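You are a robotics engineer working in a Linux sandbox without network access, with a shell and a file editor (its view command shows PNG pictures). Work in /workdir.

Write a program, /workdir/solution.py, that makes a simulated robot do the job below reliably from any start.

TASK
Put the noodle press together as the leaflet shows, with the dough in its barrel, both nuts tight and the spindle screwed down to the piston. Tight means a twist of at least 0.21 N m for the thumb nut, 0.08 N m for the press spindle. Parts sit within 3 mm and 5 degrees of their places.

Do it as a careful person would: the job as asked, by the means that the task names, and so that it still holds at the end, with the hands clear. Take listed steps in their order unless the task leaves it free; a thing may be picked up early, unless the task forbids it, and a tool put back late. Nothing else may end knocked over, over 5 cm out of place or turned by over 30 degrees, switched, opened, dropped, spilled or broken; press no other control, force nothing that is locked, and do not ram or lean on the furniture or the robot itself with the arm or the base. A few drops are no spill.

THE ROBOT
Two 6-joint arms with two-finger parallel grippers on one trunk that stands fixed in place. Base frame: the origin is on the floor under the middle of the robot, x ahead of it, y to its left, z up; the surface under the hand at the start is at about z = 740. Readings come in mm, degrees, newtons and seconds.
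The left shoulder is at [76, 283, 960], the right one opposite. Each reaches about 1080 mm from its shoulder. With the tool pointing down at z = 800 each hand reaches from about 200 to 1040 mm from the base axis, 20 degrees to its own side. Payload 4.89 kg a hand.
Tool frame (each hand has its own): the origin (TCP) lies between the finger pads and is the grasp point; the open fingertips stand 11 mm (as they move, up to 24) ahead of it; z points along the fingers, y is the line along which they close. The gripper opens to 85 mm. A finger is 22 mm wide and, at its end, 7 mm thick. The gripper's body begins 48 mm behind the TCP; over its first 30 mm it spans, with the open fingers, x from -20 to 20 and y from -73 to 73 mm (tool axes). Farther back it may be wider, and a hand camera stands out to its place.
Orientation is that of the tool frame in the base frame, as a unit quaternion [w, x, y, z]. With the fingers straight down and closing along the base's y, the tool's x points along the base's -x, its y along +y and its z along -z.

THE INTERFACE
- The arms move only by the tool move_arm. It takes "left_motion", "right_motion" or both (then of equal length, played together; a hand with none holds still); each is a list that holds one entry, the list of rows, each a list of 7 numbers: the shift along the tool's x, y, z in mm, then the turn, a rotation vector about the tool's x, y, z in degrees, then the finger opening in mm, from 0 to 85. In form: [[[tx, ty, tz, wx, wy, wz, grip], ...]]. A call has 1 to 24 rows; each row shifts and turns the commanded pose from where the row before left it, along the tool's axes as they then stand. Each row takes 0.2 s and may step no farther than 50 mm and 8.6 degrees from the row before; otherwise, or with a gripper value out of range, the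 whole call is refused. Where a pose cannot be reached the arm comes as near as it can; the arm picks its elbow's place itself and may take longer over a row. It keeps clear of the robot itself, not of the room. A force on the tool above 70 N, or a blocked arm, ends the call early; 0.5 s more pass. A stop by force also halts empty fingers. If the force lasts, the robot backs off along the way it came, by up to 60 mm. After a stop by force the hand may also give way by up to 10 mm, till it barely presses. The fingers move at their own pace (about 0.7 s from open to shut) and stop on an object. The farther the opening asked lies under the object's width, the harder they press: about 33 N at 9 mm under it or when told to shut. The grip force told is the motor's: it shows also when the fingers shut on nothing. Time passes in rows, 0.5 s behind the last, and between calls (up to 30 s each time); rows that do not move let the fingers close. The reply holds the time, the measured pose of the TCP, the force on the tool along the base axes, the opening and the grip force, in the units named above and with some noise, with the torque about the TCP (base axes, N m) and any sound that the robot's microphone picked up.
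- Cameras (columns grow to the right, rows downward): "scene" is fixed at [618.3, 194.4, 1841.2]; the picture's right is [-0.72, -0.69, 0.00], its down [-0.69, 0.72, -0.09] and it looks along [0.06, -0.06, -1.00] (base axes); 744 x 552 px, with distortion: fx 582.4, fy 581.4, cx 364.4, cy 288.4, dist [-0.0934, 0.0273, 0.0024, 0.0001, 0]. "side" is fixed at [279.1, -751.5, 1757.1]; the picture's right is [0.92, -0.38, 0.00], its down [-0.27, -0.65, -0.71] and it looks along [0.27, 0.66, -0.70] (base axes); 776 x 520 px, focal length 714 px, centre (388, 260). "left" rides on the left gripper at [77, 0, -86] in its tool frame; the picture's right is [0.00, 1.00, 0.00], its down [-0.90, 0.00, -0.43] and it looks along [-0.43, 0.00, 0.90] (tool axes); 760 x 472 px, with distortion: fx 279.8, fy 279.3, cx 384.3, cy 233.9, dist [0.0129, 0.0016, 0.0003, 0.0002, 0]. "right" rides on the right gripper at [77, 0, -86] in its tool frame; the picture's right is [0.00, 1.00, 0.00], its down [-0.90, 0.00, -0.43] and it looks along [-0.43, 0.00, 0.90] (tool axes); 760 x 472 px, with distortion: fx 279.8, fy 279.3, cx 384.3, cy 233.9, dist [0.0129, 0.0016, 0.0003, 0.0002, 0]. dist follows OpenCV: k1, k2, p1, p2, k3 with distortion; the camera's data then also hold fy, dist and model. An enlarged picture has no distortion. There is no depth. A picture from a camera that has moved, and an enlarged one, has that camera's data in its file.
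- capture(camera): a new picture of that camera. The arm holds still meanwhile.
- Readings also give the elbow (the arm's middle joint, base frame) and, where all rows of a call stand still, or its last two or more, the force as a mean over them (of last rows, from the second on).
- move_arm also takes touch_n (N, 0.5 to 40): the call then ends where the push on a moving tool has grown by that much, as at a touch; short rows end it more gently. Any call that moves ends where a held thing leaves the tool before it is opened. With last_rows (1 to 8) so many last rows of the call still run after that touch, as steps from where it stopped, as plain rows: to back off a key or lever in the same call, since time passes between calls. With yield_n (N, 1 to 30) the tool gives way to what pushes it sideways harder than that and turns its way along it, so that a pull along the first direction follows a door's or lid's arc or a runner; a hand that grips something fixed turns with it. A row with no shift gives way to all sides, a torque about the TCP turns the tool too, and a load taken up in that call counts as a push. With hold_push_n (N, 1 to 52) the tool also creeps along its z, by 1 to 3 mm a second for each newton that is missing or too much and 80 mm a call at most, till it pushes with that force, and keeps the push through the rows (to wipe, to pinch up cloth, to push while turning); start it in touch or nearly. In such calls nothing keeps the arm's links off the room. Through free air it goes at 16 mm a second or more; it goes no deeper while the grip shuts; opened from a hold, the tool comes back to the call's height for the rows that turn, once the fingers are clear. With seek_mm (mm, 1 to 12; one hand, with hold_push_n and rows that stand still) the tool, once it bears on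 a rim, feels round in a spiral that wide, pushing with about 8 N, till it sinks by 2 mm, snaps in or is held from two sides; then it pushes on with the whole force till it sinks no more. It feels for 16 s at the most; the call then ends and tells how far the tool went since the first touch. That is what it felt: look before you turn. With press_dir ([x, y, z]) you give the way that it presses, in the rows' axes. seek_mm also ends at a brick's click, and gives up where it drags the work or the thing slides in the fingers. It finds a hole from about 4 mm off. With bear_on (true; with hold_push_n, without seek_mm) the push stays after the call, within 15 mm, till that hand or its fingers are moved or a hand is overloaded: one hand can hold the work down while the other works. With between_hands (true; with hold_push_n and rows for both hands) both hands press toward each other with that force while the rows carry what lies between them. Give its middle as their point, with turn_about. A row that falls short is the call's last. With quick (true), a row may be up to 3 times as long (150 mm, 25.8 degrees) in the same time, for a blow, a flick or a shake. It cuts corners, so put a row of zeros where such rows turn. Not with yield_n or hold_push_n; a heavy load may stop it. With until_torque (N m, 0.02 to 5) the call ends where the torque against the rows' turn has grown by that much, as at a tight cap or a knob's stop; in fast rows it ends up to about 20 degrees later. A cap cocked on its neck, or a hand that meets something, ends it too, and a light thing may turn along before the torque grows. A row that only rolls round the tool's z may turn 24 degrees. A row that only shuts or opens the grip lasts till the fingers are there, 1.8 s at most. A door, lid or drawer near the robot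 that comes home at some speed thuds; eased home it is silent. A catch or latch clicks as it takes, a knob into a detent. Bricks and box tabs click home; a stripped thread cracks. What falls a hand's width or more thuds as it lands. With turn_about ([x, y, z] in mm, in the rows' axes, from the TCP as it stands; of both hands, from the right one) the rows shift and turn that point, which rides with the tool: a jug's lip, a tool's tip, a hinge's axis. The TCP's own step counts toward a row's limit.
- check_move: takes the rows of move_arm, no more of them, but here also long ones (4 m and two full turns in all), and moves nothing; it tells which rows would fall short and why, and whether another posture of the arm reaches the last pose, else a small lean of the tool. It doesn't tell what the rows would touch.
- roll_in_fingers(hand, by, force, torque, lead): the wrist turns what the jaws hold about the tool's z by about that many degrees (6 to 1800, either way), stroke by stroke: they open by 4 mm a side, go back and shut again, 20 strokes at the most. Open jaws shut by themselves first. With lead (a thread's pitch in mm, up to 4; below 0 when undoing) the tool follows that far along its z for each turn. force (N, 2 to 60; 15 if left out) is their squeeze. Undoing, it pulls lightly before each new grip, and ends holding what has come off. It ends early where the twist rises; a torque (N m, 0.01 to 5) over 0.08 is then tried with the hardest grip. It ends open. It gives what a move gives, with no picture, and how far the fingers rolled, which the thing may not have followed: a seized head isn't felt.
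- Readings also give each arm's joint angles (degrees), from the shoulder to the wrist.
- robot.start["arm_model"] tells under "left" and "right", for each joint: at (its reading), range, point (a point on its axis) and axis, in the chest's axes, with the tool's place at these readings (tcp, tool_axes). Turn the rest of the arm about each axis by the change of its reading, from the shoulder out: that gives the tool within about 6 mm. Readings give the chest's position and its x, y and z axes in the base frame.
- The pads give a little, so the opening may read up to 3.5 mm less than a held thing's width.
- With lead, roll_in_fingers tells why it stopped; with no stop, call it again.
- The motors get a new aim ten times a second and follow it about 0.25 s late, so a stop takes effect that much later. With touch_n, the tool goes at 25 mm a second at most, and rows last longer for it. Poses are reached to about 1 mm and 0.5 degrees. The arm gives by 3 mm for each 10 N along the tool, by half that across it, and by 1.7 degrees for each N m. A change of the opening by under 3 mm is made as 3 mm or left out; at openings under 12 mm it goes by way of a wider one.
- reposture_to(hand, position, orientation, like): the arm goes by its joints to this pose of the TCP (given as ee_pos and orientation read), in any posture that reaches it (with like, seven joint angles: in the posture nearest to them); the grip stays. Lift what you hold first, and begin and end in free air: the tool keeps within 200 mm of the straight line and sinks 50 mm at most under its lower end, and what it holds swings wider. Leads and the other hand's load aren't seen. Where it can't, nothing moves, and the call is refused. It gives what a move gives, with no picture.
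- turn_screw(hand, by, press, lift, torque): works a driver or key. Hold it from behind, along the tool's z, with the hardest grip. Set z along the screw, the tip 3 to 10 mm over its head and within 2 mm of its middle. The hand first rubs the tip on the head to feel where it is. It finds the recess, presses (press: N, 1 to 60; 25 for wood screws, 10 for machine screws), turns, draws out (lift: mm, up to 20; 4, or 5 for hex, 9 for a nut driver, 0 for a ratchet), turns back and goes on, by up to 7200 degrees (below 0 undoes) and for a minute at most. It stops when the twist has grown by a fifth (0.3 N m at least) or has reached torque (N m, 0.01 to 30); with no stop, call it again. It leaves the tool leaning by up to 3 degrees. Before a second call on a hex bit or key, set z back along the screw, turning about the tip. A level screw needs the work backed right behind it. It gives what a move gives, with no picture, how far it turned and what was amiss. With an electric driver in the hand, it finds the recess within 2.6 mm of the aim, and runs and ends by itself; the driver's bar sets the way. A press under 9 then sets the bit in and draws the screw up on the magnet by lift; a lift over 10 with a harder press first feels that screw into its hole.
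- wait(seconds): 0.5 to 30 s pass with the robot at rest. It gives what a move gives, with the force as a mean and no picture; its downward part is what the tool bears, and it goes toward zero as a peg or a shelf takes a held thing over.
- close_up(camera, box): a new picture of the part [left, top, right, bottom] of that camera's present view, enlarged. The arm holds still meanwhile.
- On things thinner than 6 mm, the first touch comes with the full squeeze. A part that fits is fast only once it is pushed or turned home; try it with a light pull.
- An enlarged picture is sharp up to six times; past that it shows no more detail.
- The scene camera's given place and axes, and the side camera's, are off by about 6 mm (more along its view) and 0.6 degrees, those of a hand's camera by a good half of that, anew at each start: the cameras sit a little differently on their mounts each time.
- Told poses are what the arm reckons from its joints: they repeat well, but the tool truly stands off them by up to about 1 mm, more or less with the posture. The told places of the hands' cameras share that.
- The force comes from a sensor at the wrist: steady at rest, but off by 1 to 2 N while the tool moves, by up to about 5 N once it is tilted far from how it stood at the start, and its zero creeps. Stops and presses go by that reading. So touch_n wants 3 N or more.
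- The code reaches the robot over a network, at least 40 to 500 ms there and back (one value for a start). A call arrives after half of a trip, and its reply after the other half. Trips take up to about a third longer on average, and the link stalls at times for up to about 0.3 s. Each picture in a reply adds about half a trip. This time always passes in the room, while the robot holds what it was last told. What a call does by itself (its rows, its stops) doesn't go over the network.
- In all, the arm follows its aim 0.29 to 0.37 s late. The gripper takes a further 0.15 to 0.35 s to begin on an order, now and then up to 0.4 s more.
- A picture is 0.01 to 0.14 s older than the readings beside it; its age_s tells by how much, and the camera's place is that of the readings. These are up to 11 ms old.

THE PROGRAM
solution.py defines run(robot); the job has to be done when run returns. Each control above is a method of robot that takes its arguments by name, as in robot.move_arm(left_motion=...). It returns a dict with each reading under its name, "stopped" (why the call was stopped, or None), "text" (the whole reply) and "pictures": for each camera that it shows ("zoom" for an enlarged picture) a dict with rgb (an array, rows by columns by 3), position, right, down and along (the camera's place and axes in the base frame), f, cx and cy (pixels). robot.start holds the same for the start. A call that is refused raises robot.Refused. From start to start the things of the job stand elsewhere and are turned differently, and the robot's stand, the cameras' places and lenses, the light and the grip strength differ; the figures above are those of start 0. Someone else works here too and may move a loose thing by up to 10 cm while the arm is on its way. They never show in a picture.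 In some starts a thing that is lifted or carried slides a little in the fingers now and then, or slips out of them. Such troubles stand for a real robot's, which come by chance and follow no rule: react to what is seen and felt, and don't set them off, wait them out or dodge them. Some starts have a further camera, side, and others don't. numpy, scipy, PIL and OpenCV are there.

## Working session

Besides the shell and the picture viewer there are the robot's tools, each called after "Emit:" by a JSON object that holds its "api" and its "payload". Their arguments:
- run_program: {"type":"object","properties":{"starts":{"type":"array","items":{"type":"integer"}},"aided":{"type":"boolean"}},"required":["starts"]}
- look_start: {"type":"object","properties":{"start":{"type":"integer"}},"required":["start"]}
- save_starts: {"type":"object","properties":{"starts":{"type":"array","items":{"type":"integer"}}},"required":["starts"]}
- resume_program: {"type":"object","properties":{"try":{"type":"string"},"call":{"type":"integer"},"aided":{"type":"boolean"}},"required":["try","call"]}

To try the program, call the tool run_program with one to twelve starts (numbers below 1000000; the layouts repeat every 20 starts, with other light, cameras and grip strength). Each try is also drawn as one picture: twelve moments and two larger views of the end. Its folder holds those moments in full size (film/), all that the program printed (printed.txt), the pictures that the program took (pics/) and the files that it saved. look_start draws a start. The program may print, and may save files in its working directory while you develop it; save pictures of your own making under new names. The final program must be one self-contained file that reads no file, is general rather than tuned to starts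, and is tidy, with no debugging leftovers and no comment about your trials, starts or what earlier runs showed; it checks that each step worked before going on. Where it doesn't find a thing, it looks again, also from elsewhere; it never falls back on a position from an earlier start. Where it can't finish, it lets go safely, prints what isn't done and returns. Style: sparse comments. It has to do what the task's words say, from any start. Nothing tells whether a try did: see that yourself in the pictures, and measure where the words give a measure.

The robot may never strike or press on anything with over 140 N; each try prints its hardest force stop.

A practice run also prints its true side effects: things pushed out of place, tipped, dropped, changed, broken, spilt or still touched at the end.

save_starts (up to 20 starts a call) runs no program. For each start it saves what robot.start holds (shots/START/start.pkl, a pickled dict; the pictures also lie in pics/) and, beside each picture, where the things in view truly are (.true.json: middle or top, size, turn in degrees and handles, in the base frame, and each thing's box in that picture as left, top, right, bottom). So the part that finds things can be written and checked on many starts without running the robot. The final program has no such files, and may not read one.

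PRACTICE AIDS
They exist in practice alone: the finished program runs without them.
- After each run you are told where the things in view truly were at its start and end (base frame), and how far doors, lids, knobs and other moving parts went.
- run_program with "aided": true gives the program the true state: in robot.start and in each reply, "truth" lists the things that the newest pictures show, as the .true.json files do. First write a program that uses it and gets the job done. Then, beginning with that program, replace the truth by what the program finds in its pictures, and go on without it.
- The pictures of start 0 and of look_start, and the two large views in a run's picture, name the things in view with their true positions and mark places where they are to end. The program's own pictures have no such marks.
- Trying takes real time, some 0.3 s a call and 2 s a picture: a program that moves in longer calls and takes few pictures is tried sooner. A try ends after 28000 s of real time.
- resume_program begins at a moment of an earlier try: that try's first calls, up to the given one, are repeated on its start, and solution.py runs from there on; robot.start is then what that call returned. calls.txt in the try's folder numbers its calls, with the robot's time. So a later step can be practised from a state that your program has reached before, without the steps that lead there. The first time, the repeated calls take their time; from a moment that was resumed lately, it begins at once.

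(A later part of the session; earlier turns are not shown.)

```bash
cd /workdir; cat src/10_geometry.py src/20_parts.py src/30_arm.py
```

```text
"""Assembles the noodle press: finds each part by its outline, plans a grasp, fits it and checks it."""
import itertools
from collections import namedtuple
from functools import cache

import cv2
import numpy as np
from scipy.optimize import least_squares
from scipy.spatial import cKDTree
from scipy.spatial.distance import cdist
from scipy.spatial.transform import Rotation

norm = np.linalg.norm
UP = np.array([0.0, 0.0, 1.0])
DICE = np.random.default_rng(0)
PAINTS = ["table", "red", "brass", "wood", "green", "dough", "light", "black", "steel"]


# ---------------------------------------------------------------- poses (4 x 4, mm and degrees)

def shift(x=0.0, y=0.0, z=0.0):
    T = np.eye(4)
    T[:3, 3] = x, y, z
    return T


def turn(x=0.0, y=0.0, z=0.0):
    T = np.eye(4)
    T[:3, :3] = cv2.Rodrigues(np.radians([x, y, z]).astype(float))[0]
    return T


def inv(T):
    out = np.eye(4)
    out[:3, :3] = T[:3, :3].T
    out[:3, 3] = -T[:3, :3].T @ T[:3, 3]
    return out


def apply(T, X):
    return np.asarray(X, float) @ T[:3, :3].T + T[:3, 3]


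def at(T, position):
    out = T.copy()
    out[:3, 3] = position
    return out


def rotvec(T):
    return np.degrees(Rotation.from_matrix(T[:3, :3]).as_rotvec())


def unit(v):
    return v / (norm(v, axis=-1, keepdims=True) + 1e-12)


def wrap(angle):
    return (angle + 180) % 360 - 180


def heading(v):
    return np.degrees(np.arctan2(v[1], v[0]))


def lean(T):
    return np.degrees(np.arccos(np.clip(T[2, 2], -1, 1)))


def between(A, B, share):
    return at(A @ turn(*(rotvec(inv(A) @ B) * share)), A[:3, 3] + share * (B[:3, 3] - A[:3, 3]))


def spread(low, high, step):
    n = max(1, int(np.ceil(abs(high - low) / step)))
    return low + (np.arange(n) + 0.5) * (high - low) / n


# ---------------------------------------------------------------- solids

def rounded_loop(length, width, corner, step):
    """Points and outward normals round a rectangle with rounded corners."""
    a, b = length / 2 - corner, width / 2 - corner
    centres = np.array([[a, b], [-a, b], [-a, -b], [a, -b]])
    points, normals = [], []
    for k in range(4):
        if corner > 0:
            angle = spread(k * np.pi / 2, (k + 1) * np.pi / 2, min(step / corner, 0.8))
            n = np.c_[np.cos(angle), np.sin(angle)]
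            points.append(centres[k] + corner * n)
            normals.append(n)
        side = centres[(k + 1) % 4] - centres[k]
        if norm(side) > 1e-6:
            share = spread(0, 1, step / norm(side))[:, None]
            n = np.tile(unit(np.array([side[1], -side[0]])), (len(share), 1))
            points.append(centres[k] + share * side + corner * n)
            normals.append(n)
    return np.vstack(points), np.vstack(normals)


def rounded_distance(xy, length, width, corner):
    qx, qy = np.abs(xy[..., 0]) - length / 2 + corner, np.abs(xy[..., 1]) - width / 2 + corner
    return np.hypot(np.maximum(qx, 0), np.maximum(qy, 0)) + np.minimum(np.maximum(qx, qy), 0) - corner


def lifted(xy, z):
    return np.c_[xy, np.broadcast_to(z, len(xy))]


def level_edge(xy, normals, z):
    return np.c_[lifted(xy, z), -normals[:, 1], normals[:, 0], np.zeros(len(xy))]


class Lathe:
    """A solid turned about z; the profile lists (radius, height) anticlockwise."""

    def __init__(self, paint, profile, frame=np.eye(4)):
        self.paint, self.frame = paint, frame
        self.profile = np.array(profile, float)
        self.sides = list(zip(self.profile, np.roll(self.profile, -1, 0)))
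        self.origin = np.array([-20.0, self.profile[:, 1].min() - 4])
        polygon = self.profile.copy()
        polygon[polygon[:, 0] == 0, 0] = -19
        mask = np.zeros(((polygon.max(0) + 4 - self.origin) * 10).astype(int)[::-1], np.uint8)
        cv2.fillPoly(mask, [np.round((polygon - self.origin) * 10).astype(np.int32)], 1)
        self.table = (cv2.distanceTransform(1 - mask, cv2.DIST_L2, 5)
                      - cv2.distanceTransform(mask, cv2.DIST_L2, 5)) / 10

    def distance(self, X):
        column = ((np.hypot(X[..., 0], X[..., 1]) - self.origin[0]) * 10 + 0.5).astype(int)
        row = ((X[..., 2] - self.origin[1]) * 10 + 0.5).astype(int)
        return self.table[row.clip(0, self.table.shape[0] - 1), column.clip(0, self.table.shape[1] - 1)]

    def creases(self, step):
        return [level_edge(*rounded_loop(2 * r, 2 * r, r, step), z) for r, z in self.profile if r > 0]

    def limbs(self, eye, step):
        edges = []
        for a, b in self.sides:
            if b[1] - a[1] < 2.5:
                continue
            cosine = (a[0] + (b[0] - a[0]) / (b[1] - a[1]) * (eye[2] - a[1])) / (norm(eye[:2]) + 1e-9)
            if abs(cosine) < 0.95:
                rz = a + spread(0, 1, step / norm(b - a))[:, None] * (b - a)
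                for sign in (1, -1):
                    angle = np.arctan2(eye[1], eye[0]) + sign * np.arccos(cosine)
                    plane = np.array([[np.cos(angle), np.sin(angle), 0], UP])
                    edges.append(np.c_[rz @ plane, np.tile(unit(b - a) @ plane, (len(rz), 1))])
        return edges

    def skin(self, step):
        patches = []
        for a, b in self.sides:
            if a[0] + b[0] > 0:
                slope = unit(b - a)
                for r, z in a + spread(0, 1, step / norm(b - a))[:, None] * (b - a):
                    xy, n = rounded_loop(2 * r, 2 * r, r, step)
                    patches.append(np.c_[lifted(xy, z), lifted(n * slope[1], -slope[0])])
        return patches


class Slab:
    """A rounded rectangle between two heights; a hole is (x, width, corner radius, chamfer)."""

    def __init__(self, paint, length, width, low, high, corner=0.0, holes=(), frame=np.eye(4), bevel=0.0):
        self.paint, self.frame, self.bevel = paint, frame, bevel
        self.size, self.low, self.high, self.holes = (length, width, corner), low, high, holes

    def distance(self, X):
        above = X[..., 2] - self.high
        d = rounded_distance(X, *self.size)
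        d = np.maximum(np.maximum(d, (d + above + self.bevel) * 0.7), np.maximum(self.low - X[..., 2], above))
        for x, width, corner, chamfer in self.holes:
            inner = -rounded_distance(X - [x, 0, 0], width, width, corner)
            d = np.maximum(d, np.maximum(inner, (inner + above + chamfer) * 0.7))
        return d

    def creases(self, step):
        length, width, corner = self.size
        edges = [level_edge(*rounded_loop(length - 2 * less, width - 2 * less, max(corner - less, 0), step), z)
                 for less, z in {(0, self.low), (0, self.high - self.bevel), (self.bevel, self.high)}]
        for x, width, corner, chamfer in self.holes:
            for wider, z in {(0, self.high - chamfer), (chamfer, self.high), (0, self.low + chamfer)}:
                xy, n = rounded_loop(width + 2 * wider, width + 2 * wider, corner and corner + wider, step)
                edges.append(level_edge(xy + [x, 0], n, z))
        return edges

    def limbs(self, eye, step):
        length, width, corner = self.size
        xy = rounded_loop(length, width, max(corner, 0.01), 2.0)[0]
        bearing = wrap(heading((xy - eye[:2]).T) - heading(-eye[:2]))
        z = spread(self.low, self.high - self.bevel, step)
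        return [np.c_[lifted(np.tile(xy[k], (len(z), 1)), z), np.tile(UP, (len(z), 1))]
                for k in (bearing.argmin(), bearing.argmax()) if np.ptp(bearing) < 170]

    def skin(self, step):
        length, width, _ = self.size
        xy, n = rounded_loop(*self.size, step)
        patches = [np.c_[lifted(xy, z), lifted(n, 0)] for z in spread(self.low, self.high, step)]
        xy = np.array(list(itertools.product(spread(-length / 2, length / 2, step),
                                             spread(-width / 2, width / 2, step))))
        xy = xy[self.distance(lifted(xy, self.high - 1)) < -0.5]
        return patches + [np.c_[lifted(xy, z), lifted(0 * xy, up)] for z, up in ((self.low, -1), (self.high, 1))]


def moved(T, rows):
    return np.c_[apply(T, rows[:, :3]), rows[:, 3:6] @ T[:3, :3].T, rows[:, 6:]]


def box_span(low, high, X, ray):
    """Where rays from the points X enter and leave a box."""
    a, b = (low - X) / (ray + 1e-9), (high - X) / (ray + 1e-9)
    return np.minimum(a, b).max(-1).clip(0.5), np.maximum(a, b).min(-1)


class Shape:
    """A union of solids. Edges are rows of point and tangent, the skin rows of point, normal and paint."""

    def __init__(self, *solids):
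        self.solids = solids
        skins = [(moved(s.frame, np.vstack(s.skin(4.0))), PAINTS.index(s.paint)) for s in solids]
        skin = np.vstack([np.c_[rows, np.full(len(rows), paint)] for rows, paint in skins])
        self.skin = DICE.permutation(skin[self.distance(skin[:, :3] + 0.5 * skin[:, 3:6]) > 0])
        self.points = np.vstack([self.skin[:, :3], self.creases(4.0)[:, :3]])
        self.low, self.high = self.points.min(0), self.points.max(0)
        self.middle = (self.low + self.high) / 2
        self.radius = norm(self.points - self.middle, axis=1).max()

    def distance(self, X):
        return np.min([s.distance(apply(inv(s.frame), X)) for s in self.solids], axis=0)

    @cache
    def creases(self, step):
        return np.vstack([moved(s.frame, np.vstack(s.creases(step))) for s in self.solids])

    def hides(self, X, eye):
        ray = unit(eye - X)
        first, last = box_span(self.low, self.high, X, ray)
        hidden = last > first
        if hidden.any():
            first, last = first[hidden, None], last[hidden, None]
            way = first + (last - first) * np.linspace(0, 1, 32) ** np.where(first < 1, 1.6, 1)
            hidden[hidden] = (self.distance(X[hidden, None] + way[..., None] * ray[hidden, None]) < -0.25).any(1)
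        return hidden

    def outline(self, eye, step):
        limbs = [moved(s.frame, edge) for s in self.solids for edge in s.limbs(apply(inv(s.frame), eye), step)]
        edges = np.vstack([self.creases(step)] + limbs)
        return edges[~self.hides(edges[:, :3], eye)]

    def face(self, eye, count):
        ray = unit(eye - self.skin[:, :3])
        facing = (ray * self.skin[:, 3:6]).sum(1)
        skin = self.skin[facing > 0.2 + 0.8 * (np.arange(len(facing)) * 0.618 % 1)][:count]
        return skin[~self.hides(skin[:, :3], eye)]


# ---------------------------------------------------------------- the things of the job

def rod(paint, radius, low, high, chamfer=0.0, frame=np.eye(4)):
    corners = [(radius - chamfer, low), (radius, low + chamfer), (radius, high - chamfer), (radius - chamfer, high)]
    return Lathe(paint, [(0, low), *dict.fromkeys(corners), (0, high)], frame)


COLUMN_OFFSET = 66.0
HOLDER_SOCKETS = (-70, -15, 15, 70)
COLUMN_HOLES = [(x, 10.8, 5.4, 1.1) for x in (-COLUMN_OFFSET, COLUMN_OFFSET)]
HANDLE = shift(z=79.6) @ turn(x=90)
SHAPES = {
    "foot": Shape(
        Slab("red", 190, 120, 0, 14, 26, bevel=0.6),
        Lathe("red", [(37.4, 14), (40.8, 14), (40.8, 17.7), (37.4, 17.7)]),
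        *[Slab("red", 30, 30, 14, 38, 4.5, [(0, 18.5, 0, 1.3)], shift(x)) for x in (-COLUMN_OFFSET, COLUMN_OFFSET)]),
    "holder": Shape(Slab("wood", 210, 70, 0, 38, 6)),
    "rest": Shape(Slab("wood", 68, 20, 0, 6), *[Slab("wood", 12, 150, 0, 16, frame=shift(x)) for x in (-40, 40)]),
    "saucer": Shape(Lathe("green", [(0, 0), (28, 0), (42, 12), (28, 4), (0, 4)])),
    "dish": Shape(Lathe("steel", [(0, 0), (34, 0), (46, 29), (44.8, 29), (33.2, 1.2), (0, 1.2)])),
    "column": Shape(Slab("steel", 18, 18, 0, 66), rod("steel", 5, 66, 180), rod("steel", 4, 180, 198)),
    "plate": Shape(Slab("light", 168, 56, 0, 8, 20.5, [*COLUMN_HOLES, (0, 40, 20, 1.3)])),
    "die": Shape(Lathe("brass", [(0, 0), (18.2, 0), (19.6, 1.4), (19.6, 8), (27, 8), (27, 21), (24, 21),
                                 (22.5, 19.5), (22.5, 12), (0, 12)])),
    "barrel": Shape(Lathe("steel", [(19, 0), (22, 0), (22, 58), (24.5, 58), (24.5, 62), (20.5, 62), (19, 60.5)])),
    "dough": Shape(Lathe("dough", [(0, 0), (13, 0), (16.5, 5), (16.5, 45), (13, 50), (0, 50)])),
    "piston": Shape(rod("light", 18.5, 0, 16, 1.5), rod("light", 9, 14, 36, 1.2)),
    "tube": Shape(Lathe("light", [(6.75, 0), (11, 0), (11, 94), (6.75, 94), (5.5, 92.7), (5.5, 1.3)])),
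    "bar": Shape(Slab("red", 168, 32, 0, 12, 14, [*COLUMN_HOLES, (0, 15, 7.5, 0)]),
                 Lathe("brass", [(7.5, 12), (13.9, 12), (13.9, 22), (9, 22), (7.5, 20.5)])),
    "nut": Shape(Lathe("brass", [(5.5, 0), (9, 0), (9, 4), (4.2, 4), (4.2, 1.3)]),
                 Lathe("black", [(4.2, 4), (14.8, 4), (14.8, 17), (5.5, 17), (4.2, 15.7)])),
    "spindle": Shape(rod("steel", 6.8, 0, 66, 1.2), rod("black", 14, 65, 92.3, 1.2),
                     rod("steel", 5, -32, 32, frame=HANDLE),
                     rod("black", 7.2, -51.3, -31, frame=HANDLE), rod("black", 7.2, 31, 51.3, frame=HANDLE)),
}

# The turn about its axis after which a thing looks the same again; the others are round.
SPIN = {"foot": 180, "holder": 180, "rest": 180, "column": 90, "plate": 180, "bar": 180, "spindle": 180}
REVERSIBLE = {"tube", "dough", "plate"}

# The ways in which a thing can rest, the usual one first, and those in which it may be put down.
UPRIGHT, LYING, UPTURNED = np.eye(4), turn(y=90), turn(x=180)
ATTITUDES = {kind: [UPRIGHT] for kind in SHAPES} | {
    "dish": [UPRIGHT, UPTURNED], "column": [UPRIGHT, LYING], "die": [UPRIGHT, LYING, UPTURNED],
    "barrel": [UPRIGHT, turn(y=87.5), UPTURNED], "dough": [UPRIGHT, LYING], "tube": [UPRIGHT, LYING],
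    "piston": [UPRIGHT, LYING, turn(y=115), UPTURNED], "nut": [UPRIGHT, LYING, UPTURNED],
    "bar": [UPRIGHT, turn(x=90), turn(y=172)], "spindle": [LYING, turn(y=50), UPTURNED]}
RESTS = {"column": [LYING], "spindle": [LYING], "barrel": ATTITUDES["barrel"][:2],
         **dict.fromkeys(["die", "dough", "piston", "tube", "nut"], [UPRIGHT, LYING])}

# A way to hold a part: the frame between the pads, the width there, how far the fingertips reach past it,
# the turns about the part's axis and the tilts about the closing line that are possible, and a cost.
Hold = namedtuple("Hold", "frame width depth turns tilts cost")
ROUND, SQUARE, ENDS = range(0, 360, 15), range(0, 360, 90), (0, 180)
STEEP, ANY = (0, 15, 30), (0, 15, 30, 45, 60, 75, 90, 120, 135, 150, 180)
HOLDS = {
    "dish": [Hold(shift(0, 42, 22) @ turn(x=-22), 5, 10, ROUND, (0, 15), 0)],
    "column": [Hold(shift(z=165), 10, 15, ROUND, STEEP, 0), Hold(shift(z=56), 18, 3, SQUARE, (45, 60, 75, 90, 120), 2),
               Hold(shift(z=88), 10, 2, ROUND, (45, 60, 75, 90, 120), 4)],
    "plate": [*[Hold(shift(0, y, 4), 11, 6, ENDS, STEEP, 0) for y in (-22.5, 22.5)],
              Hold(shift(z=4), 56, 4, ENDS, STEEP, 4)],
    "die": [Hold(shift(z=15), 54, 4.5, ROUND, ANY, 0)],
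    "barrel": [Hold(shift(z=58), 49, 17, ROUND, (0, 15), 0), Hold(shift(z=32), 44, 10, ROUND, ANY[3:], 2)],
    "dough": [Hold(shift(z=42), 33, 8, ROUND, ANY[:7], 0), Hold(shift(z=28), 33, 8, ROUND, ANY[:7], 1)],
    "piston": [Hold(shift(z=28), 18, 8, ROUND, ANY[:7], 0), Hold(shift(z=9), 37, 6, ROUND, ANY, 2)],
    "tube": [Hold(shift(z=80), 22, 14, ROUND, ANY[:4], 0), Hold(shift(z=55), 22, 6, ROUND, ANY[3:8], 1)],
    "bar": [Hold(shift(z=6), 32, 4, ENDS, ANY[:4], 0),
            *[Hold(shift(x, 0, 6), 32, 4, ENDS, ANY[:4], 3) for x in (-28, 28)],
            *[Hold(shift(x, 8 * y, 6) @ turn(x=-90 * y) @ turn(z=half), 12, 6, ENDS, STEEP, 3)
              for x in (-30, 30) for y in (-1, 1) for half in ENDS]],
    "nut": [Hold(shift(z=10.5), 30, 7.5, ROUND, ANY, 0)],
    "spindle": [Hold(shift(z=47), 14, 6.5, ENDS, (55, 70, 90, 110, 125), 0),
                Hold(shift(z=81) @ turn(z=90), 28, 4, ENDS, (0,), 0)],
}

# The leaflet's steps: the place along and above the foot, how far the part slides to get there,
# and how far above it the hand lets go.
Step = namedtuple("Step", "kind along height slide short")
STEPS = [Step("dish", 0, 14, 12, 0), *[Step("column", x, 14, 24, 0) for x in (COLUMN_OFFSET, -COLUMN_OFFSET)],
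         Step("plate", 0, 80, 132, 0), Step("die", 0, 80, 8, 0), Step("barrel", 0, 92, 9, 0),
         Step("dough", 0, 92, 62, 33), Step("piston", 0, 142, 12, 2),
         *[Step("tube", x, 88, 124, 0) for x in (-COLUMN_OFFSET, COLUMN_OFFSET)], Step("bar", 0, 182, 30, 0),
         *[Step("nut", x, 194, 18, 7) for x in (COLUMN_OFFSET, -COLUMN_OFFSET)], Step("spindle", 0, 178, 26, 16)]

# Pitch, the wrist's roll at the end of a stroke, the lift that frees the fingers, and the final twist in N m.
Thread = namedtuple("Thread", "pitch end lift twist")
THREADS = {"nut": Thread(1.25, -160, 0, 0.3), "spindle": Thread(4.0, -90, 32, 0.14)}


class Thing:
    def __init__(self, kind, pose=None):
        self.kind, self.shape, self.step = kind, SHAPES[kind], None
        self.place(pose)

    def place(self, pose):
        self.pose = pose
        if pose is not None:
            self.points, self.middle = apply(pose, self.shape.points), apply(pose, self.shape.middle)


def both_ways(kind, pose):
    return [pose, pose @ shift(z=SHAPES[kind].high[2]) @ UPTURNED] if kind in REVERSIBLE else [pose]


def aligned(kind, pose, like):
    """The pose, turned by one of the thing's symmetries to resemble another."""
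    pose = max(both_ways(kind, pose), key=lambda T: T[:3, 2] @ like[:3, 2])
    R = inv(pose) @ like
    angle, period = heading([R[0, 0] + R[1, 1], R[1, 0] - R[0, 1]]), SPIN.get(kind, 1e-6)
    return pose @ turn(z=round(angle / period) * period)


# ---------------------------------------------------------------- the arms' geometry

DOWN = np.diag([-1.0, 1.0, -1.0, 1.0])
INWARD = {"left": -1, "right": 1}
UPPER_ARM, FOREARM, WRIST_SIDE, WRIST_LINK, TOOL_LENGTH = 425.0, 392.0, 134.0, 100.0, 242.0
BODY = np.array([[[-150, -560, 0], [-80, -80, 0]], [[150, 560, 870], [80, 80, 1500]]])
JOINT_RANGE = np.array([[-75, -85, 22, -40, -68, -165], [75, 102, 152, 255, 68, 165]])


def arm_base(side):
    return np.array([60.0, -420.0 * INWARD[side], 960.0])


def posture(side, T, slack=0.0):
    """Swing, shoulder, elbow, pitch, tilt and roll that put the tool at T, or None out of reach."""
    wrist = T[:3, 3] - TOOL_LENGTH * T[:3, 2] - arm_base(side)
    out = np.hypot(*wrist[:2])
    if out < WRIST_SIDE + 30:
        return None
    swing = heading(wrist) - INWARD[side] * np.degrees(np.arcsin(WRIST_SIDE / out))
    M = turn(z=-swing) @ T @ DOWN
    pitch, tilt, roll = np.arctan2(M[0, 2], M[2, 2]), -np.arcsin(M[1, 2].clip(-1, 1)), np.arctan2(M[1, 0], M[1, 1])
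    ahead = np.sqrt(out ** 2 - WRIST_SIDE ** 2) - WRIST_LINK * np.cos(pitch)
    above = wrist[2] + WRIST_LINK * np.sin(pitch)
    elbow = np.arccos(np.clip((ahead ** 2 + above ** 2 - UPPER_ARM ** 2 - FOREARM ** 2)
                              / (2 * UPPER_ARM * FOREARM), -1, 1))
    shoulder = np.arctan2(ahead, above) - np.arctan2(FOREARM * np.sin(elbow), UPPER_ARM + FOREARM * np.cos(elbow))
    q = np.r_[swing, np.degrees([shoulder, elbow, pitch, tilt, roll])]
    joints = np.r_[q[:3], q[1] + q[2] - q[3], q[4:]]
    return q if (joints > JOINT_RANGE[0] - slack).all() and (joints < JOINT_RANGE[1] + slack).all() else None


def joint_frames(side, q):
    """Frames at the shoulder, the elbow, the end of the forearm, the wrist and the tool."""
    shoulder = shift(*arm_base(side)) @ turn(z=q[0]) @ turn(y=q[1])
    elbow = shoulder @ shift(z=UPPER_ARM) @ turn(y=q[2])
    forearm = elbow @ shift(z=FOREARM) @ turn(y=q[3] - q[1] - q[2])
    wrist = forearm @ shift(WRIST_LINK, INWARD[side] * WRIST_SIDE) @ turn(x=q[4]) @ turn(z=q[5]) @ DOWN
    return shoulder, elbow, forearm, wrist, wrist @ shift(z=TOOL_LENGTH)


def ball_row(frame, start, end, radius):
    count = int(norm(np.subtract(end, start)) / 35) + 2
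    return np.c_[np.linspace(start, end, count), np.full(count, radius), np.full(count, frame)]


# Balls that wrap the links of the right arm: centre, radius and the joint frame they ride on.
LINK_BALLS = np.vstack([
    ball_row(0, (0, 0, 0), (0, 160, 0), 66), ball_row(0, (0, 138, 0), (0, 138, 425), 55),
    ball_row(1, (0, 25, 0), (0, 150, 0), 63), ball_row(1, (0, 7, 0), (0, 7, 392), 45),
    ball_row(2, (0, -12, 0), (0, 134, 0), 46), ball_row(2, (-18, 134, 0), (100, 134, 0), 46),
    ball_row(3, (0, 0, -20), (0, 0, 115), 46)])


def link_balls(side, q):
    frames = np.array(joint_frames(side, q))[LINK_BALLS[:, 4].astype(int)]
    centres = np.einsum("nij,nj->ni", frames[:, :3, :3], LINK_BALLS[:, :3] * [1, INWARD[side], 1])
    return centres + frames[:, :3, 3], LINK_BALLS[:, 3]


def fingertip(opening):
    return np.sqrt(57.15 ** 2 - (opening / 2 - 4.9) ** 2) - 32.9


@cache
def gripper_boxes(opening):
    """Lower and upper corners of the boxes that make up half a gripper (y > 0), in the tool frame."""
    y, z = opening / 2, fingertip(opening)
    boxes = np.array([
        [-11, y, z - 7, 11, y + 7.5, z], [-11, y, z - 40, 11, y + 14, z - 6],
        [-13.5, y, z - 45, 13.5, y + 24, z - 33], [-19.5, 0.8 * y, z - 58, 19.5, y + 32, z - 40],
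        [-20, 0.5 * y, -50, 20, 0.65 * y + 46, z - 56], [-20, 0, -95, 20, 0.25 * y + 63, -48],
        [-38, 0, -150, 38, 43, -76], [-57, 0, -120, 0, 22, -70], [30, 0, -122, 102, 14, -78]])
    boxes[boxes[:, 1] == 0, 1] = -1
    return boxes[:, :3], boxes[:, 3:]


FAR = 30.0


def box_gap(low, high, X, radius=0.0):
    outside = np.maximum(np.maximum(low - X[:, None], X[:, None] - high), 0)
    return (np.sqrt((outside ** 2).sum(2).min(1)) - radius).min(initial=FAR)


def gripper_gap(tool, opening, X, radius=0.0):
    local = apply(inv(tool), X)
    local[:, 1] = np.abs(local[:, 1])
    low, high = gripper_boxes(opening)
    near = ((local > low.min(0) - FAR - radius) & (local < high.max(0) + FAR + radius)).all(1)
    return box_gap(low, high, local[near], radius)


def gripper_reach(tool, opening, direction):
    """How far the gripper extends in a direction of the base frame."""
    x, y, z = direction @ tool[:3, :3]
    return direction @ tool[:3, 3] + np.maximum(*(c * [x, abs(y), z] for c in gripper_boxes(opening))).sum(1).max()


def effort(side, A, B):
    """About how many seconds the way between two poses takes."""
    a, b = posture(side, A, slack=9), posture(side, B)
    if a is None or b is None:
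        return np.inf
    return max(norm(A[:3, 3] - B[:3, 3]) / 200, norm(np.r_[(b - a)[3:5], (b - a)[[0, 5]].sum()]) / 42)
```

```bash
cd /workdir; cat src/40_vision.py src/50_hand.py
```

```text
# ---------------------------------------------------------------- pictures

def smooth(image, sigma):
    if sigma < 4:
        return cv2.GaussianBlur(image, (0, 0), sigma)
    return cv2.pyrUp(smooth(cv2.pyrDown(image), 0.47 * sigma), dstsize=image.shape[1::-1])


def sample(image, uv):
    return cv2.remap(image, uv.astype(np.float32), None, cv2.INTER_LINEAR)


def tones(rgb):
    """Redness, blueness and brightness, all as logarithms."""
    log = np.log(smooth(rgb.astype(np.float32), 1.2) + 6)
    return cv2.transform(log, np.array([[1, -1, 0], [0, -1, 1], [1 / 3, 1 / 3, 1 / 3]]))


def commonest(samples):
    tone = np.median(samples, axis=0)
    for reach in (0.2, 0.1, 0.06):
        miss = norm(samples[:, :2] - tone[:2], axis=1)
        tone = np.median(samples[miss <= max(reach, miss.min())], axis=0)
    return tone


# Redness and blueness against the table with their tolerances, and whether the paint is bright or dark.
PAINT_TONES = {"table": (0, 0, 0.09, 0.09, 0), "red": (1.0, -0.23, 0.45, 0.25, 0), "brass": (0.45, -1.15, 0.3, 0.5, 0),
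               "wood": (0.39, -0.49, 0.1, 0.12, 0), "green": (-0.12, -0.41, 0.15, 0.17, 0),
               "dough": (0.27, -0.39, 0.1, 0.1, 1), "light": (0.19, -0.2, 0.11, 0.11, 1),
               "black": (0.16, -0.15, 0.1, 0.1, -1), "steel": (0.17, -0.17, 0.12, 0.12, 1)}


def likeness(tone, paint):
    red, blue, red_range, blue_range, bright = PAINT_TONES[paint]
    miss = ((tone[..., 0] - red) / red_range) ** 2 + ((tone[..., 1] - blue) / blue_range) ** 2
    return np.clip(1 + 2.2 * bright * (tone[..., 2] - 0.15), 0, 1) / (1 + miss ** 3)


def edge_field(rgb):
    """Thin edges as vectors at twice the angle of their normal, longer for clearer ones."""
    image = np.sqrt(smooth(rgb.astype(np.float32), 1.1) + 6) * 100
    dx, dy = cv2.Sobel(image, -1, 1, 0), cv2.Sobel(image, -1, 0, 1)
    field = np.dstack([(dx * dx - dy * dy).sum(2), 2 * (dx * dy).sum(2)])
    strength = np.hypot(field[..., 0], field[..., 1])
    faint = 10 * np.percentile(strength[strength > 0][::7], 40) + 80 ** 2
    thin = cv2.Canny(dx.astype(np.int16), dy.astype(np.int16), 10, 10, L2gradient=True) > 0
    return field * (thin / (strength + np.float32(faint)))[..., None]


class View:
    """A pinhole camera. One that rides on a hand knows the tool's pose and opening, for the fingers hide things."""

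    def __init__(self, pose, lens, size, gripper=None):
        self.pose, self.lens, self.size, self.gripper = pose, lens, np.array(size), gripper

    def project(self, X):
        local = apply(inv(self.pose), X) @ self.lens.T
        return local[..., :2] / np.maximum(local[..., 2:], 1)

    def scale(self, point):
        return self.lens[0, 0] / max(apply(inv(self.pose), point)[2], 30)

    def shows(self, X, others=()):
        uv, eye = self.project(X), self.pose[:3, 3]
        shown = (uv > 2).all(1) & (uv < self.size - 3).all(1)
        if self.gripper:
            tool, opening = self.gripper
            local, ray = apply(inv(tool), X)[:, None], unit((eye - X) @ tool[:3, :3])[:, None]
            for mirror in ([1, 1, 1], [1, -1, 1]):
                first, last = box_span(*(c[:-1] for c in gripper_boxes(opening)), local * mirror, ray * mirror)
                shown &= (last < first).all(1)
        for other in others:
            back = inv(other.pose)
            shown[shown] = ~other.shape.hides(apply(back, X[shown]), apply(back, eye))
        return shown

    def template(self, things, step, others=()):
        """The edges and the skin of these things that should be in sight."""
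        eye, edges, skins = self.pose[:3, 3], [], []
        for thing in things:
            near, rest = apply(inv(thing.pose), eye), [t for t in (*things, *others) if t is not thing]
            outline, skin = (moved(thing.pose, rows)
                             for rows in (thing.shape.outline(near, step), thing.shape.face(near, 90)))
            # Steel that mirrors the table has no colour of its own.
            ray = unit(eye - skin[:, :3])
            skyward = 2 * (ray * skin[:, 3:6]).sum(1) * skin[:, 5] > ray[:, 2]
            skin = skin[skyward | (skin[:, 6] != PAINTS.index("steel"))]
            edges.append(outline[self.shows(outline[:, :3], rest)])
            skins.append(skin[self.shows(skin[:, :3], rest)])
        return np.vstack(edges).astype(np.float32), np.vstack(skins).astype(np.float32)


class Picture(View):
    def __init__(self, rgb, pose, lens, gripper=None):
        super().__init__(pose, lens, rgb.shape[1::-1], gripper)
        self.rgb, self.tones, self.table_tone = rgb, tones(rgb), None
        self.layers, self.explained = {}, {}

    def layer(self, name, blur=0.0):
        """The edge field or the likeness to a paint, blurred by about so many pixels."""
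        blur = blur and 2 ** (round(2 * np.log2(max(blur, 1.0))) / 2)
        if (name, blur) not in self.layers:
            if not blur:
                image = edge_field(self.rgb) if name == "edges" else likeness(self.tones - self.table_tone, name)
            else:
                image = smooth(self.layer(name), blur)
                if name == "edges":
                    image /= np.maximum(np.hypot(image[..., :1], image[..., 1:]), 0.4 / blur)
            self.layers[name, blur] = image
        return self.layers[name, blur]

    def discount(self, things):
        """Keeps the paint of known things from counting for another one."""
        self.explained = {}
        for thing in things:
            mask = np.zeros(self.rgb.shape[:2], np.uint8)
            u, v = self.project(thing.points[self.shows(thing.points)]).round().astype(int).T
            mask[v, u] = 1
            mask = cv2.dilate(mask, np.ones([2 * int(2.5 * self.scale(thing.middle)) + 1] * 2))
            paints = {solid.paint for solid in thing.shape.solids}
            for paint in paints | ({"light", "steel"} if paints & {"light", "steel"} else set()):
                self.explained[paint] = mask | self.explained.get(paint, 0)

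    def rate(self, template, poses, blur):
        """How well edges and paints agree when the template is seen at these poses; blur is in mm."""
        edges, skin = template
        if len(edges) < 8:
            return np.zeros((2, len(poses)))
        blur *= self.lens[0, 0] / max(apply(poses[0], edges[:, :3].mean(0))[2], 30)
        poses = (self.lens @ poses[:, :3]).astype(np.float32)

        def seen(rows):
            X = poses[..., :3] @ rows[:, :3].T + poses[..., 3:]
            return (X[:, :2] / np.maximum(X[:, 2:], 1)).transpose(0, 2, 1)

        uv, along = seen(edges), poses[..., :3] @ edges[:, 3:6].T
        tx, ty = along[:, 0] - uv[..., 0] * along[:, 2], along[:, 1] - uv[..., 1] * along[:, 2]
        field, length = sample(self.layer("edges", blur), uv), np.sqrt(tx * tx + ty * ty + 1e-9)
        outline = ((field[..., 0] * (ty * ty - tx * tx) - field[..., 1] * 2 * tx * ty) / length).sum(1) / length.sum(1)
        colour = outline.copy()
        for index in set(skin[:, 6]):
            paint, uv = PAINTS[int(index)], seen(skin[skin[:, 6] == index])
            fresh = 1 - 0.9 * sample(self.explained[paint], uv) if paint in self.explained else 1
            colour += (sample(self.layer(paint, blur), uv) * fresh).sum(1)
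        return np.array([outline, colour / (len(skin) + 1)])


def developed(reply):
    shot, = reply["pictures"].values()
    lens = np.array([[shot["f"], 0, shot["cx"]], [0, shot.get("fy", shot["f"]), shot["cy"]], [0, 0, 1]])
    rgb = np.asarray(shot["rgb"], np.uint8)
    if shot.get("dist") is not None:
        rgb = cv2.undistort(rgb, lens, np.array(shot["dist"], float))
    pose = shift(*shot["position"])
    pose[:3, :3] = Rotation.from_matrix(np.array([shot["right"], shot["down"], shot["along"]]).T).as_matrix()
    return Picture(rgb, pose, lens)


# ---------------------------------------------------------------- fitting shapes to pictures

def nudges(steps):
    T = np.tile(np.eye(4), (len(steps), 1, 1))
    T[:, :3, :3] = Rotation.from_rotvec(steps[:, 3:], degrees=True).as_matrix()
    T[:, :3, 3] = steps[:, :3]
    return T


def climb(stage, size, coarsest, finest, rounds=4, crowd=160):
    """Maximises by sampling, from coarse to fine. stage(x, blur) gives the function to raise near x."""
    x, scatter = np.zeros(size), np.eye(size)
    weights = np.log(crowd // 10 + 0.5) - np.log(np.arange(crowd // 10) + 1)
    weights /= weights.sum()
    for blur in np.geomspace(coarsest, finest, int(np.log2(coarsest / finest) + 2)):
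        worth = stage(x, blur)
        for _ in range(rounds):
            steps = DICE.standard_normal((crowd, size)) @ np.linalg.cholesky(scatter).T
            best = steps[np.argsort(0.003 * ((x + steps) ** 2).sum(1) - worth(x + steps))[:len(weights)]]
            x = x + weights @ best
            scatter = 0.35 * scatter + 0.65 * (best.T * weights) @ best
    return x


Fit = namedtuple("Fit", "score pose worst")


def fit(things, pictures, leeway, others=(), axes=np.eye(4), finest=0.25):
    """Moves the things as one to agree with the pictures, and gives the pose of the first.

    leeway tells how far they may be off along and about the axes.
    """
    pivot, leeway, size = at(axes, things[0].middle), np.array(leeway, float), things[0].shape.radius
    free = np.diag(leeway)[leeway > 0]

    def moves(x):
        return pivot @ nudges(x @ free) @ inv(pivot)

    def judge(x, blur):
        move = moves(x[None])[0]
        ghosts = [Thing(thing.kind, move @ thing.pose) for thing in things]
        templates = [p.template(ghosts, round(max(size / 25, blur, 1)), others) for p in pictures]
        shares = np.array([len(edges) + 1e-6 for edges, _ in templates])
        return shares / shares.sum(), lambda x: np.array(
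            [p.rate(t, inv(p.pose) @ moves(x) @ inv(move), blur) for p, t in zip(pictures, templates)])

    def stage(x, blur):
        shares, rate = judge(x, blur)
        return lambda x: np.einsum("p,k,pkn->n", shares, [1, min(blur / 2, 1)], rate(x))

    coarsest = max(leeway[:3].max() / 2, np.radians(leeway[3:].max()) * size * 0.3, 2 * finest)
    x = climb(stage, len(free), coarsest, finest, rounds=len(free))
    shares, rate = judge(x, 0.6)
    scores = np.sqrt(rate(x[None])[..., 0].clip(0).prod(1))
    return Fit(shares @ scores, moves(x[None])[0] @ things[0].pose, scores[shares > 0.4 * shares.max()].min())


def refit(thing, pictures, leeway, others, axes=np.eye(4)):
    rough = fit([thing], pictures, leeway, others, axes, finest=0.6)
    return fit([Thing(thing.kind, rough.pose)], pictures, np.minimum(leeway, 1), others, axes)


def clash(thing, others, depth):
    return any(min(a.shape.distance(apply(inv(a.pose), b.points[::3])).min()
                   for a, b in ((thing, other), (other, thing))) < -depth
               for other in others if norm(other.middle - thing.middle) < thing.shape.radius + other.shape.radius)


def resting(kind, attitude, spot):
    """The pose in that attitude with the middle over the spot and the lowest point at its height."""
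    T = at(attitude, 0) @ shift(*-SHAPES[kind].middle)
    return shift(*spot) @ shift(z=-apply(T, SHAPES[kind].points)[:, 2].min()) @ T


def guesses(kind, attitude, picture, spots, step):
    """Batches of poses near the spots with a rough rating for each."""
    shape, scale = SHAPES[kind], picture.scale(np.median(spots, axis=0))
    spots = np.unique(np.c_[np.round(spots[:, :2] / step) * step, spots[:, 2]], axis=0)
    uv = picture.project(spots + Thing(kind, resting(kind, attitude, np.zeros(3))).middle)
    u, v = uv.clip(0, picture.size - 1).astype(int).T
    for paint in {solid.paint for solid in shape.solids}:
        fresh = picture.layer(paint) * (1 - picture.explained.get(paint, 0))
        uv[cv2.blur(fresh, [int(2 * min(shape.radius, 28) * scale) + 1] * 2)[v, u] > 0.06, 0] = np.nan
    spots = spots[np.isnan(uv[:, 0])]
    cells = np.unique((spots[:, :2] * 5 * scale / picture.lens[0, 0]).round(), axis=0, return_inverse=True)[1]
    period = SPIN.get(kind, 0) if abs(attitude[2, 2]) > 0.999 else 360
    for cell, yaw in itertools.product(set(cells), spread(0, period, np.degrees(1.6 * step / shape.radius))):
        near = spots[cells == cell]
        ghost = Thing(kind, resting(kind, turn(z=yaw) @ attitude, near.mean(0)))
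        moves = nudges(np.c_[near - near.mean(0), 0 * near])
        template = picture.template([ghost], 1.5 * step)
        yield moves @ ghost.pose, picture.rate(template, inv(picture.pose) @ moves, step / 2).clip(0).prod(0)


def sightings(kind, attitudes, picture, spots, others, count=4):
    """The best fits of a kind of thing that rests near one of the spots, on the table or on the others."""
    shape, step = SHAPES[kind], round(max(4, SHAPES[kind].radius / 11))
    leeway = np.array([step / 2, step / 2, 0, 0, 0, 5])
    picture.discount(others)
    batches = [batch for attitude in attitudes for batch in guesses(kind, attitude, picture, spots, step)]
    fits = []
    if batches:
        poses, ratings = map(np.concatenate, zip(*batches))
        middles, least = poses[:, :3, :3] @ shape.middle + poses[:, :3, 3], max(0.02, 0.4 * ratings.max())
        axis = poses[:, :3, 2]
        while len(fits) < count and ratings.max() > least:
            k = ratings.argmax()
            ratings[(norm(middles - middles[k], axis=1) < max(15, shape.radius / 3)) & (axis @ axis[k] > 0.8)] = 0
            ghost, rise = Thing(kind, fit([Thing(kind, poses[k])], [picture], leeway, finest=1.0).pose), 0
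            while rise < 220 and clash(ghost, others, 2.0):
                ghost.place(shift(*2 * unit(picture.pose[:3, 3] - ghost.middle)) @ ghost.pose)
                rise += 2
            found = fit([ghost], [picture], leeway / 2, others, finest=0.6)
            trust = (1 if rise < 22 else 0.85) * picture.shows(ghost.points[::9]).mean()
            fits.append(found._replace(score=found.score * trust))
    picture.discount([])
    return sorted(fits, key=lambda found: -found.score)


# ---------------------------------------------------------------- driving the robot

class Setback(Exception):
    """Something did not go as planned; the job looks again and goes on from what it finds."""


class Link:
    """The robot with its latest readings."""

    def __init__(self, robot):
        self.robot, self.readings = robot, {}
        self.call("wait", seconds=0.5)

    def call(self, control, **arguments):
        try:
            reply = getattr(self.robot, control)(**arguments)
        except self.robot.Refused as refusal:
            raise Setback(f"{control} was refused: {refusal}") from refusal
        self.readings.update(reply)
        return reply

    def close_up(self, camera, size, low, high):
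        extent = np.minimum(np.max((high - low) / size) * size, size - 1)
        low = np.clip((low + high - extent) / 2, 0, size - extent)
        return developed(self.call("close_up", camera=camera, box=[int(v) for v in (*low, *(low + extent))]))


MOUNT = shift(77, 0, -86) @ turn(y=-25.5) @ turn(z=90)
Load = namedtuple("Load", "thing grip width")


class Hand:
    def __init__(self, link, side):
        self.link, self.side, self.load, self.mount, self.bias = link, side, None, MOUNT, np.zeros(3)
        self.opening = min(round(self.width), 85)
        self.wide = developed(link.call("capture", camera=side))
        self.offsets = [(self.wide.pose @ inv(MOUNT))[:3, 3] - self.reading("ee_pos")]
        self.table_tone = None

    def reading(self, name):
        return np.array(self.link.readings[f"{self.side}_{name}"], float)

    @property
    def pose(self):
        T = shift(*self.reading("ee_pos") + np.mean(self.offsets, axis=0) + self.bias)
        T[:3, :3] = Rotation.from_quat(np.roll(self.reading("orientation"), -1)).as_matrix()
        return T

    @property
    def width(self):
        return float(self.reading("grip_width"))

    @property
    def span(self):
        return self.load.width if self.load else self.opening

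    def holds(self):
        if self.load.thing.kind == "dough":
            return self.reading("gripper_force") > 0.8
        return self.reading("gripper_force") > 8 and max(self.load.width - 7, 1.5) < self.width < self.load.width + 7

    def check_load(self):
        if self.load and not self.holds():
            self.load = None
            raise Setback("it slipped out of the fingers")

    def run(self, steps, **guards):
        """Plays steps of the tool and tells whether they were cut short."""
        rows = [[*map(float, step), float(self.opening)][:7] for step in steps]
        return any(self.link.call("move_arm", **{f"{self.side}_motion": [rows[k:k + 24]]}, **guards)["stopped"]
                   for k in range(0, len(rows), 24))

    def follow(self, poses, **guards):
        moves = [inv(a) @ b for a, b in zip([self.pose, *poses], poses)]
        return self.run([[*T[:3, 3], *rotvec(T)] for T in moves], **guards)

    def line(self, goal, step=25.0, **guards):
        start = self.pose
        count = int(max(norm(goal[:3, 3] - start[:3, 3]) / step, norm(rotvec(inv(start) @ goal)) / 4)) + 1
        return self.follow([between(start, goal, (k + 1) / count) for k in range(count)], **guards)

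    def aim(self, goal, point):
        """Brings a point that rides with the tool to where it is when the tool is at the goal."""
        if norm((goal - self.pose)[:3, 3]) > 3 or norm(rotvec(inv(goal) @ self.pose)[:2]) > 0.7:
            self.line(goal, 15.0)
        for _ in range(3):
            miss = apply(goal, point) - apply(self.pose, point)
            if norm(miss * [1, 1, 0.6]) > 0.7:
                self.line(shift(*miss) @ self.pose)

    def roll(self, angle, pace=24.0, pitch=0.0, **guards):
        count = int(abs(angle) / pace) + 1
        return self.run([np.array([0, 0, pitch / 360, 0, 0, 1]) * angle / count] * count, **guards)

    def feel(self, goal, force):
        return self.line(goal, 5.0 + norm(goal[:3, 3] - self.pose[:3, 3]) // 110 * 5, touch_n=force)

    def grip(self, opening):
        self.opening = opening
        self.run([np.zeros(6)])

    def twist(self):
        self.run([np.zeros(6)] * 3)
        return self.reading("moment")[2]

    def view(self, tool):
        return View(tool @ self.mount, self.wide.lens, self.wide.size, (tool, self.span))

    def snap(self, points=None, margin=0.0):
        """A picture from the hand's camera: the whole view, or a close-up of some points."""
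        if points is None:
            picture = developed(self.link.call("capture", camera=self.side))
        else:
            view = self.view(self.pose)
            uv, margin = view.project(points), margin * view.scale(points.mean(0))
            margin = np.maximum(margin, (view.size / 6 - np.ptp(uv, axis=0)) / 2)
            picture = self.link.close_up(self.side, view.size, uv.min(0) - margin, uv.max(0) + margin)
        tool = picture.pose @ inv(MOUNT)
        self.offsets.append(tool[:3, 3] - self.reading("ee_pos"))
        tool = shift(*self.bias) @ tool
        picture.pose, picture.gripper = tool @ self.mount, (tool, round(self.width))
        return picture
```

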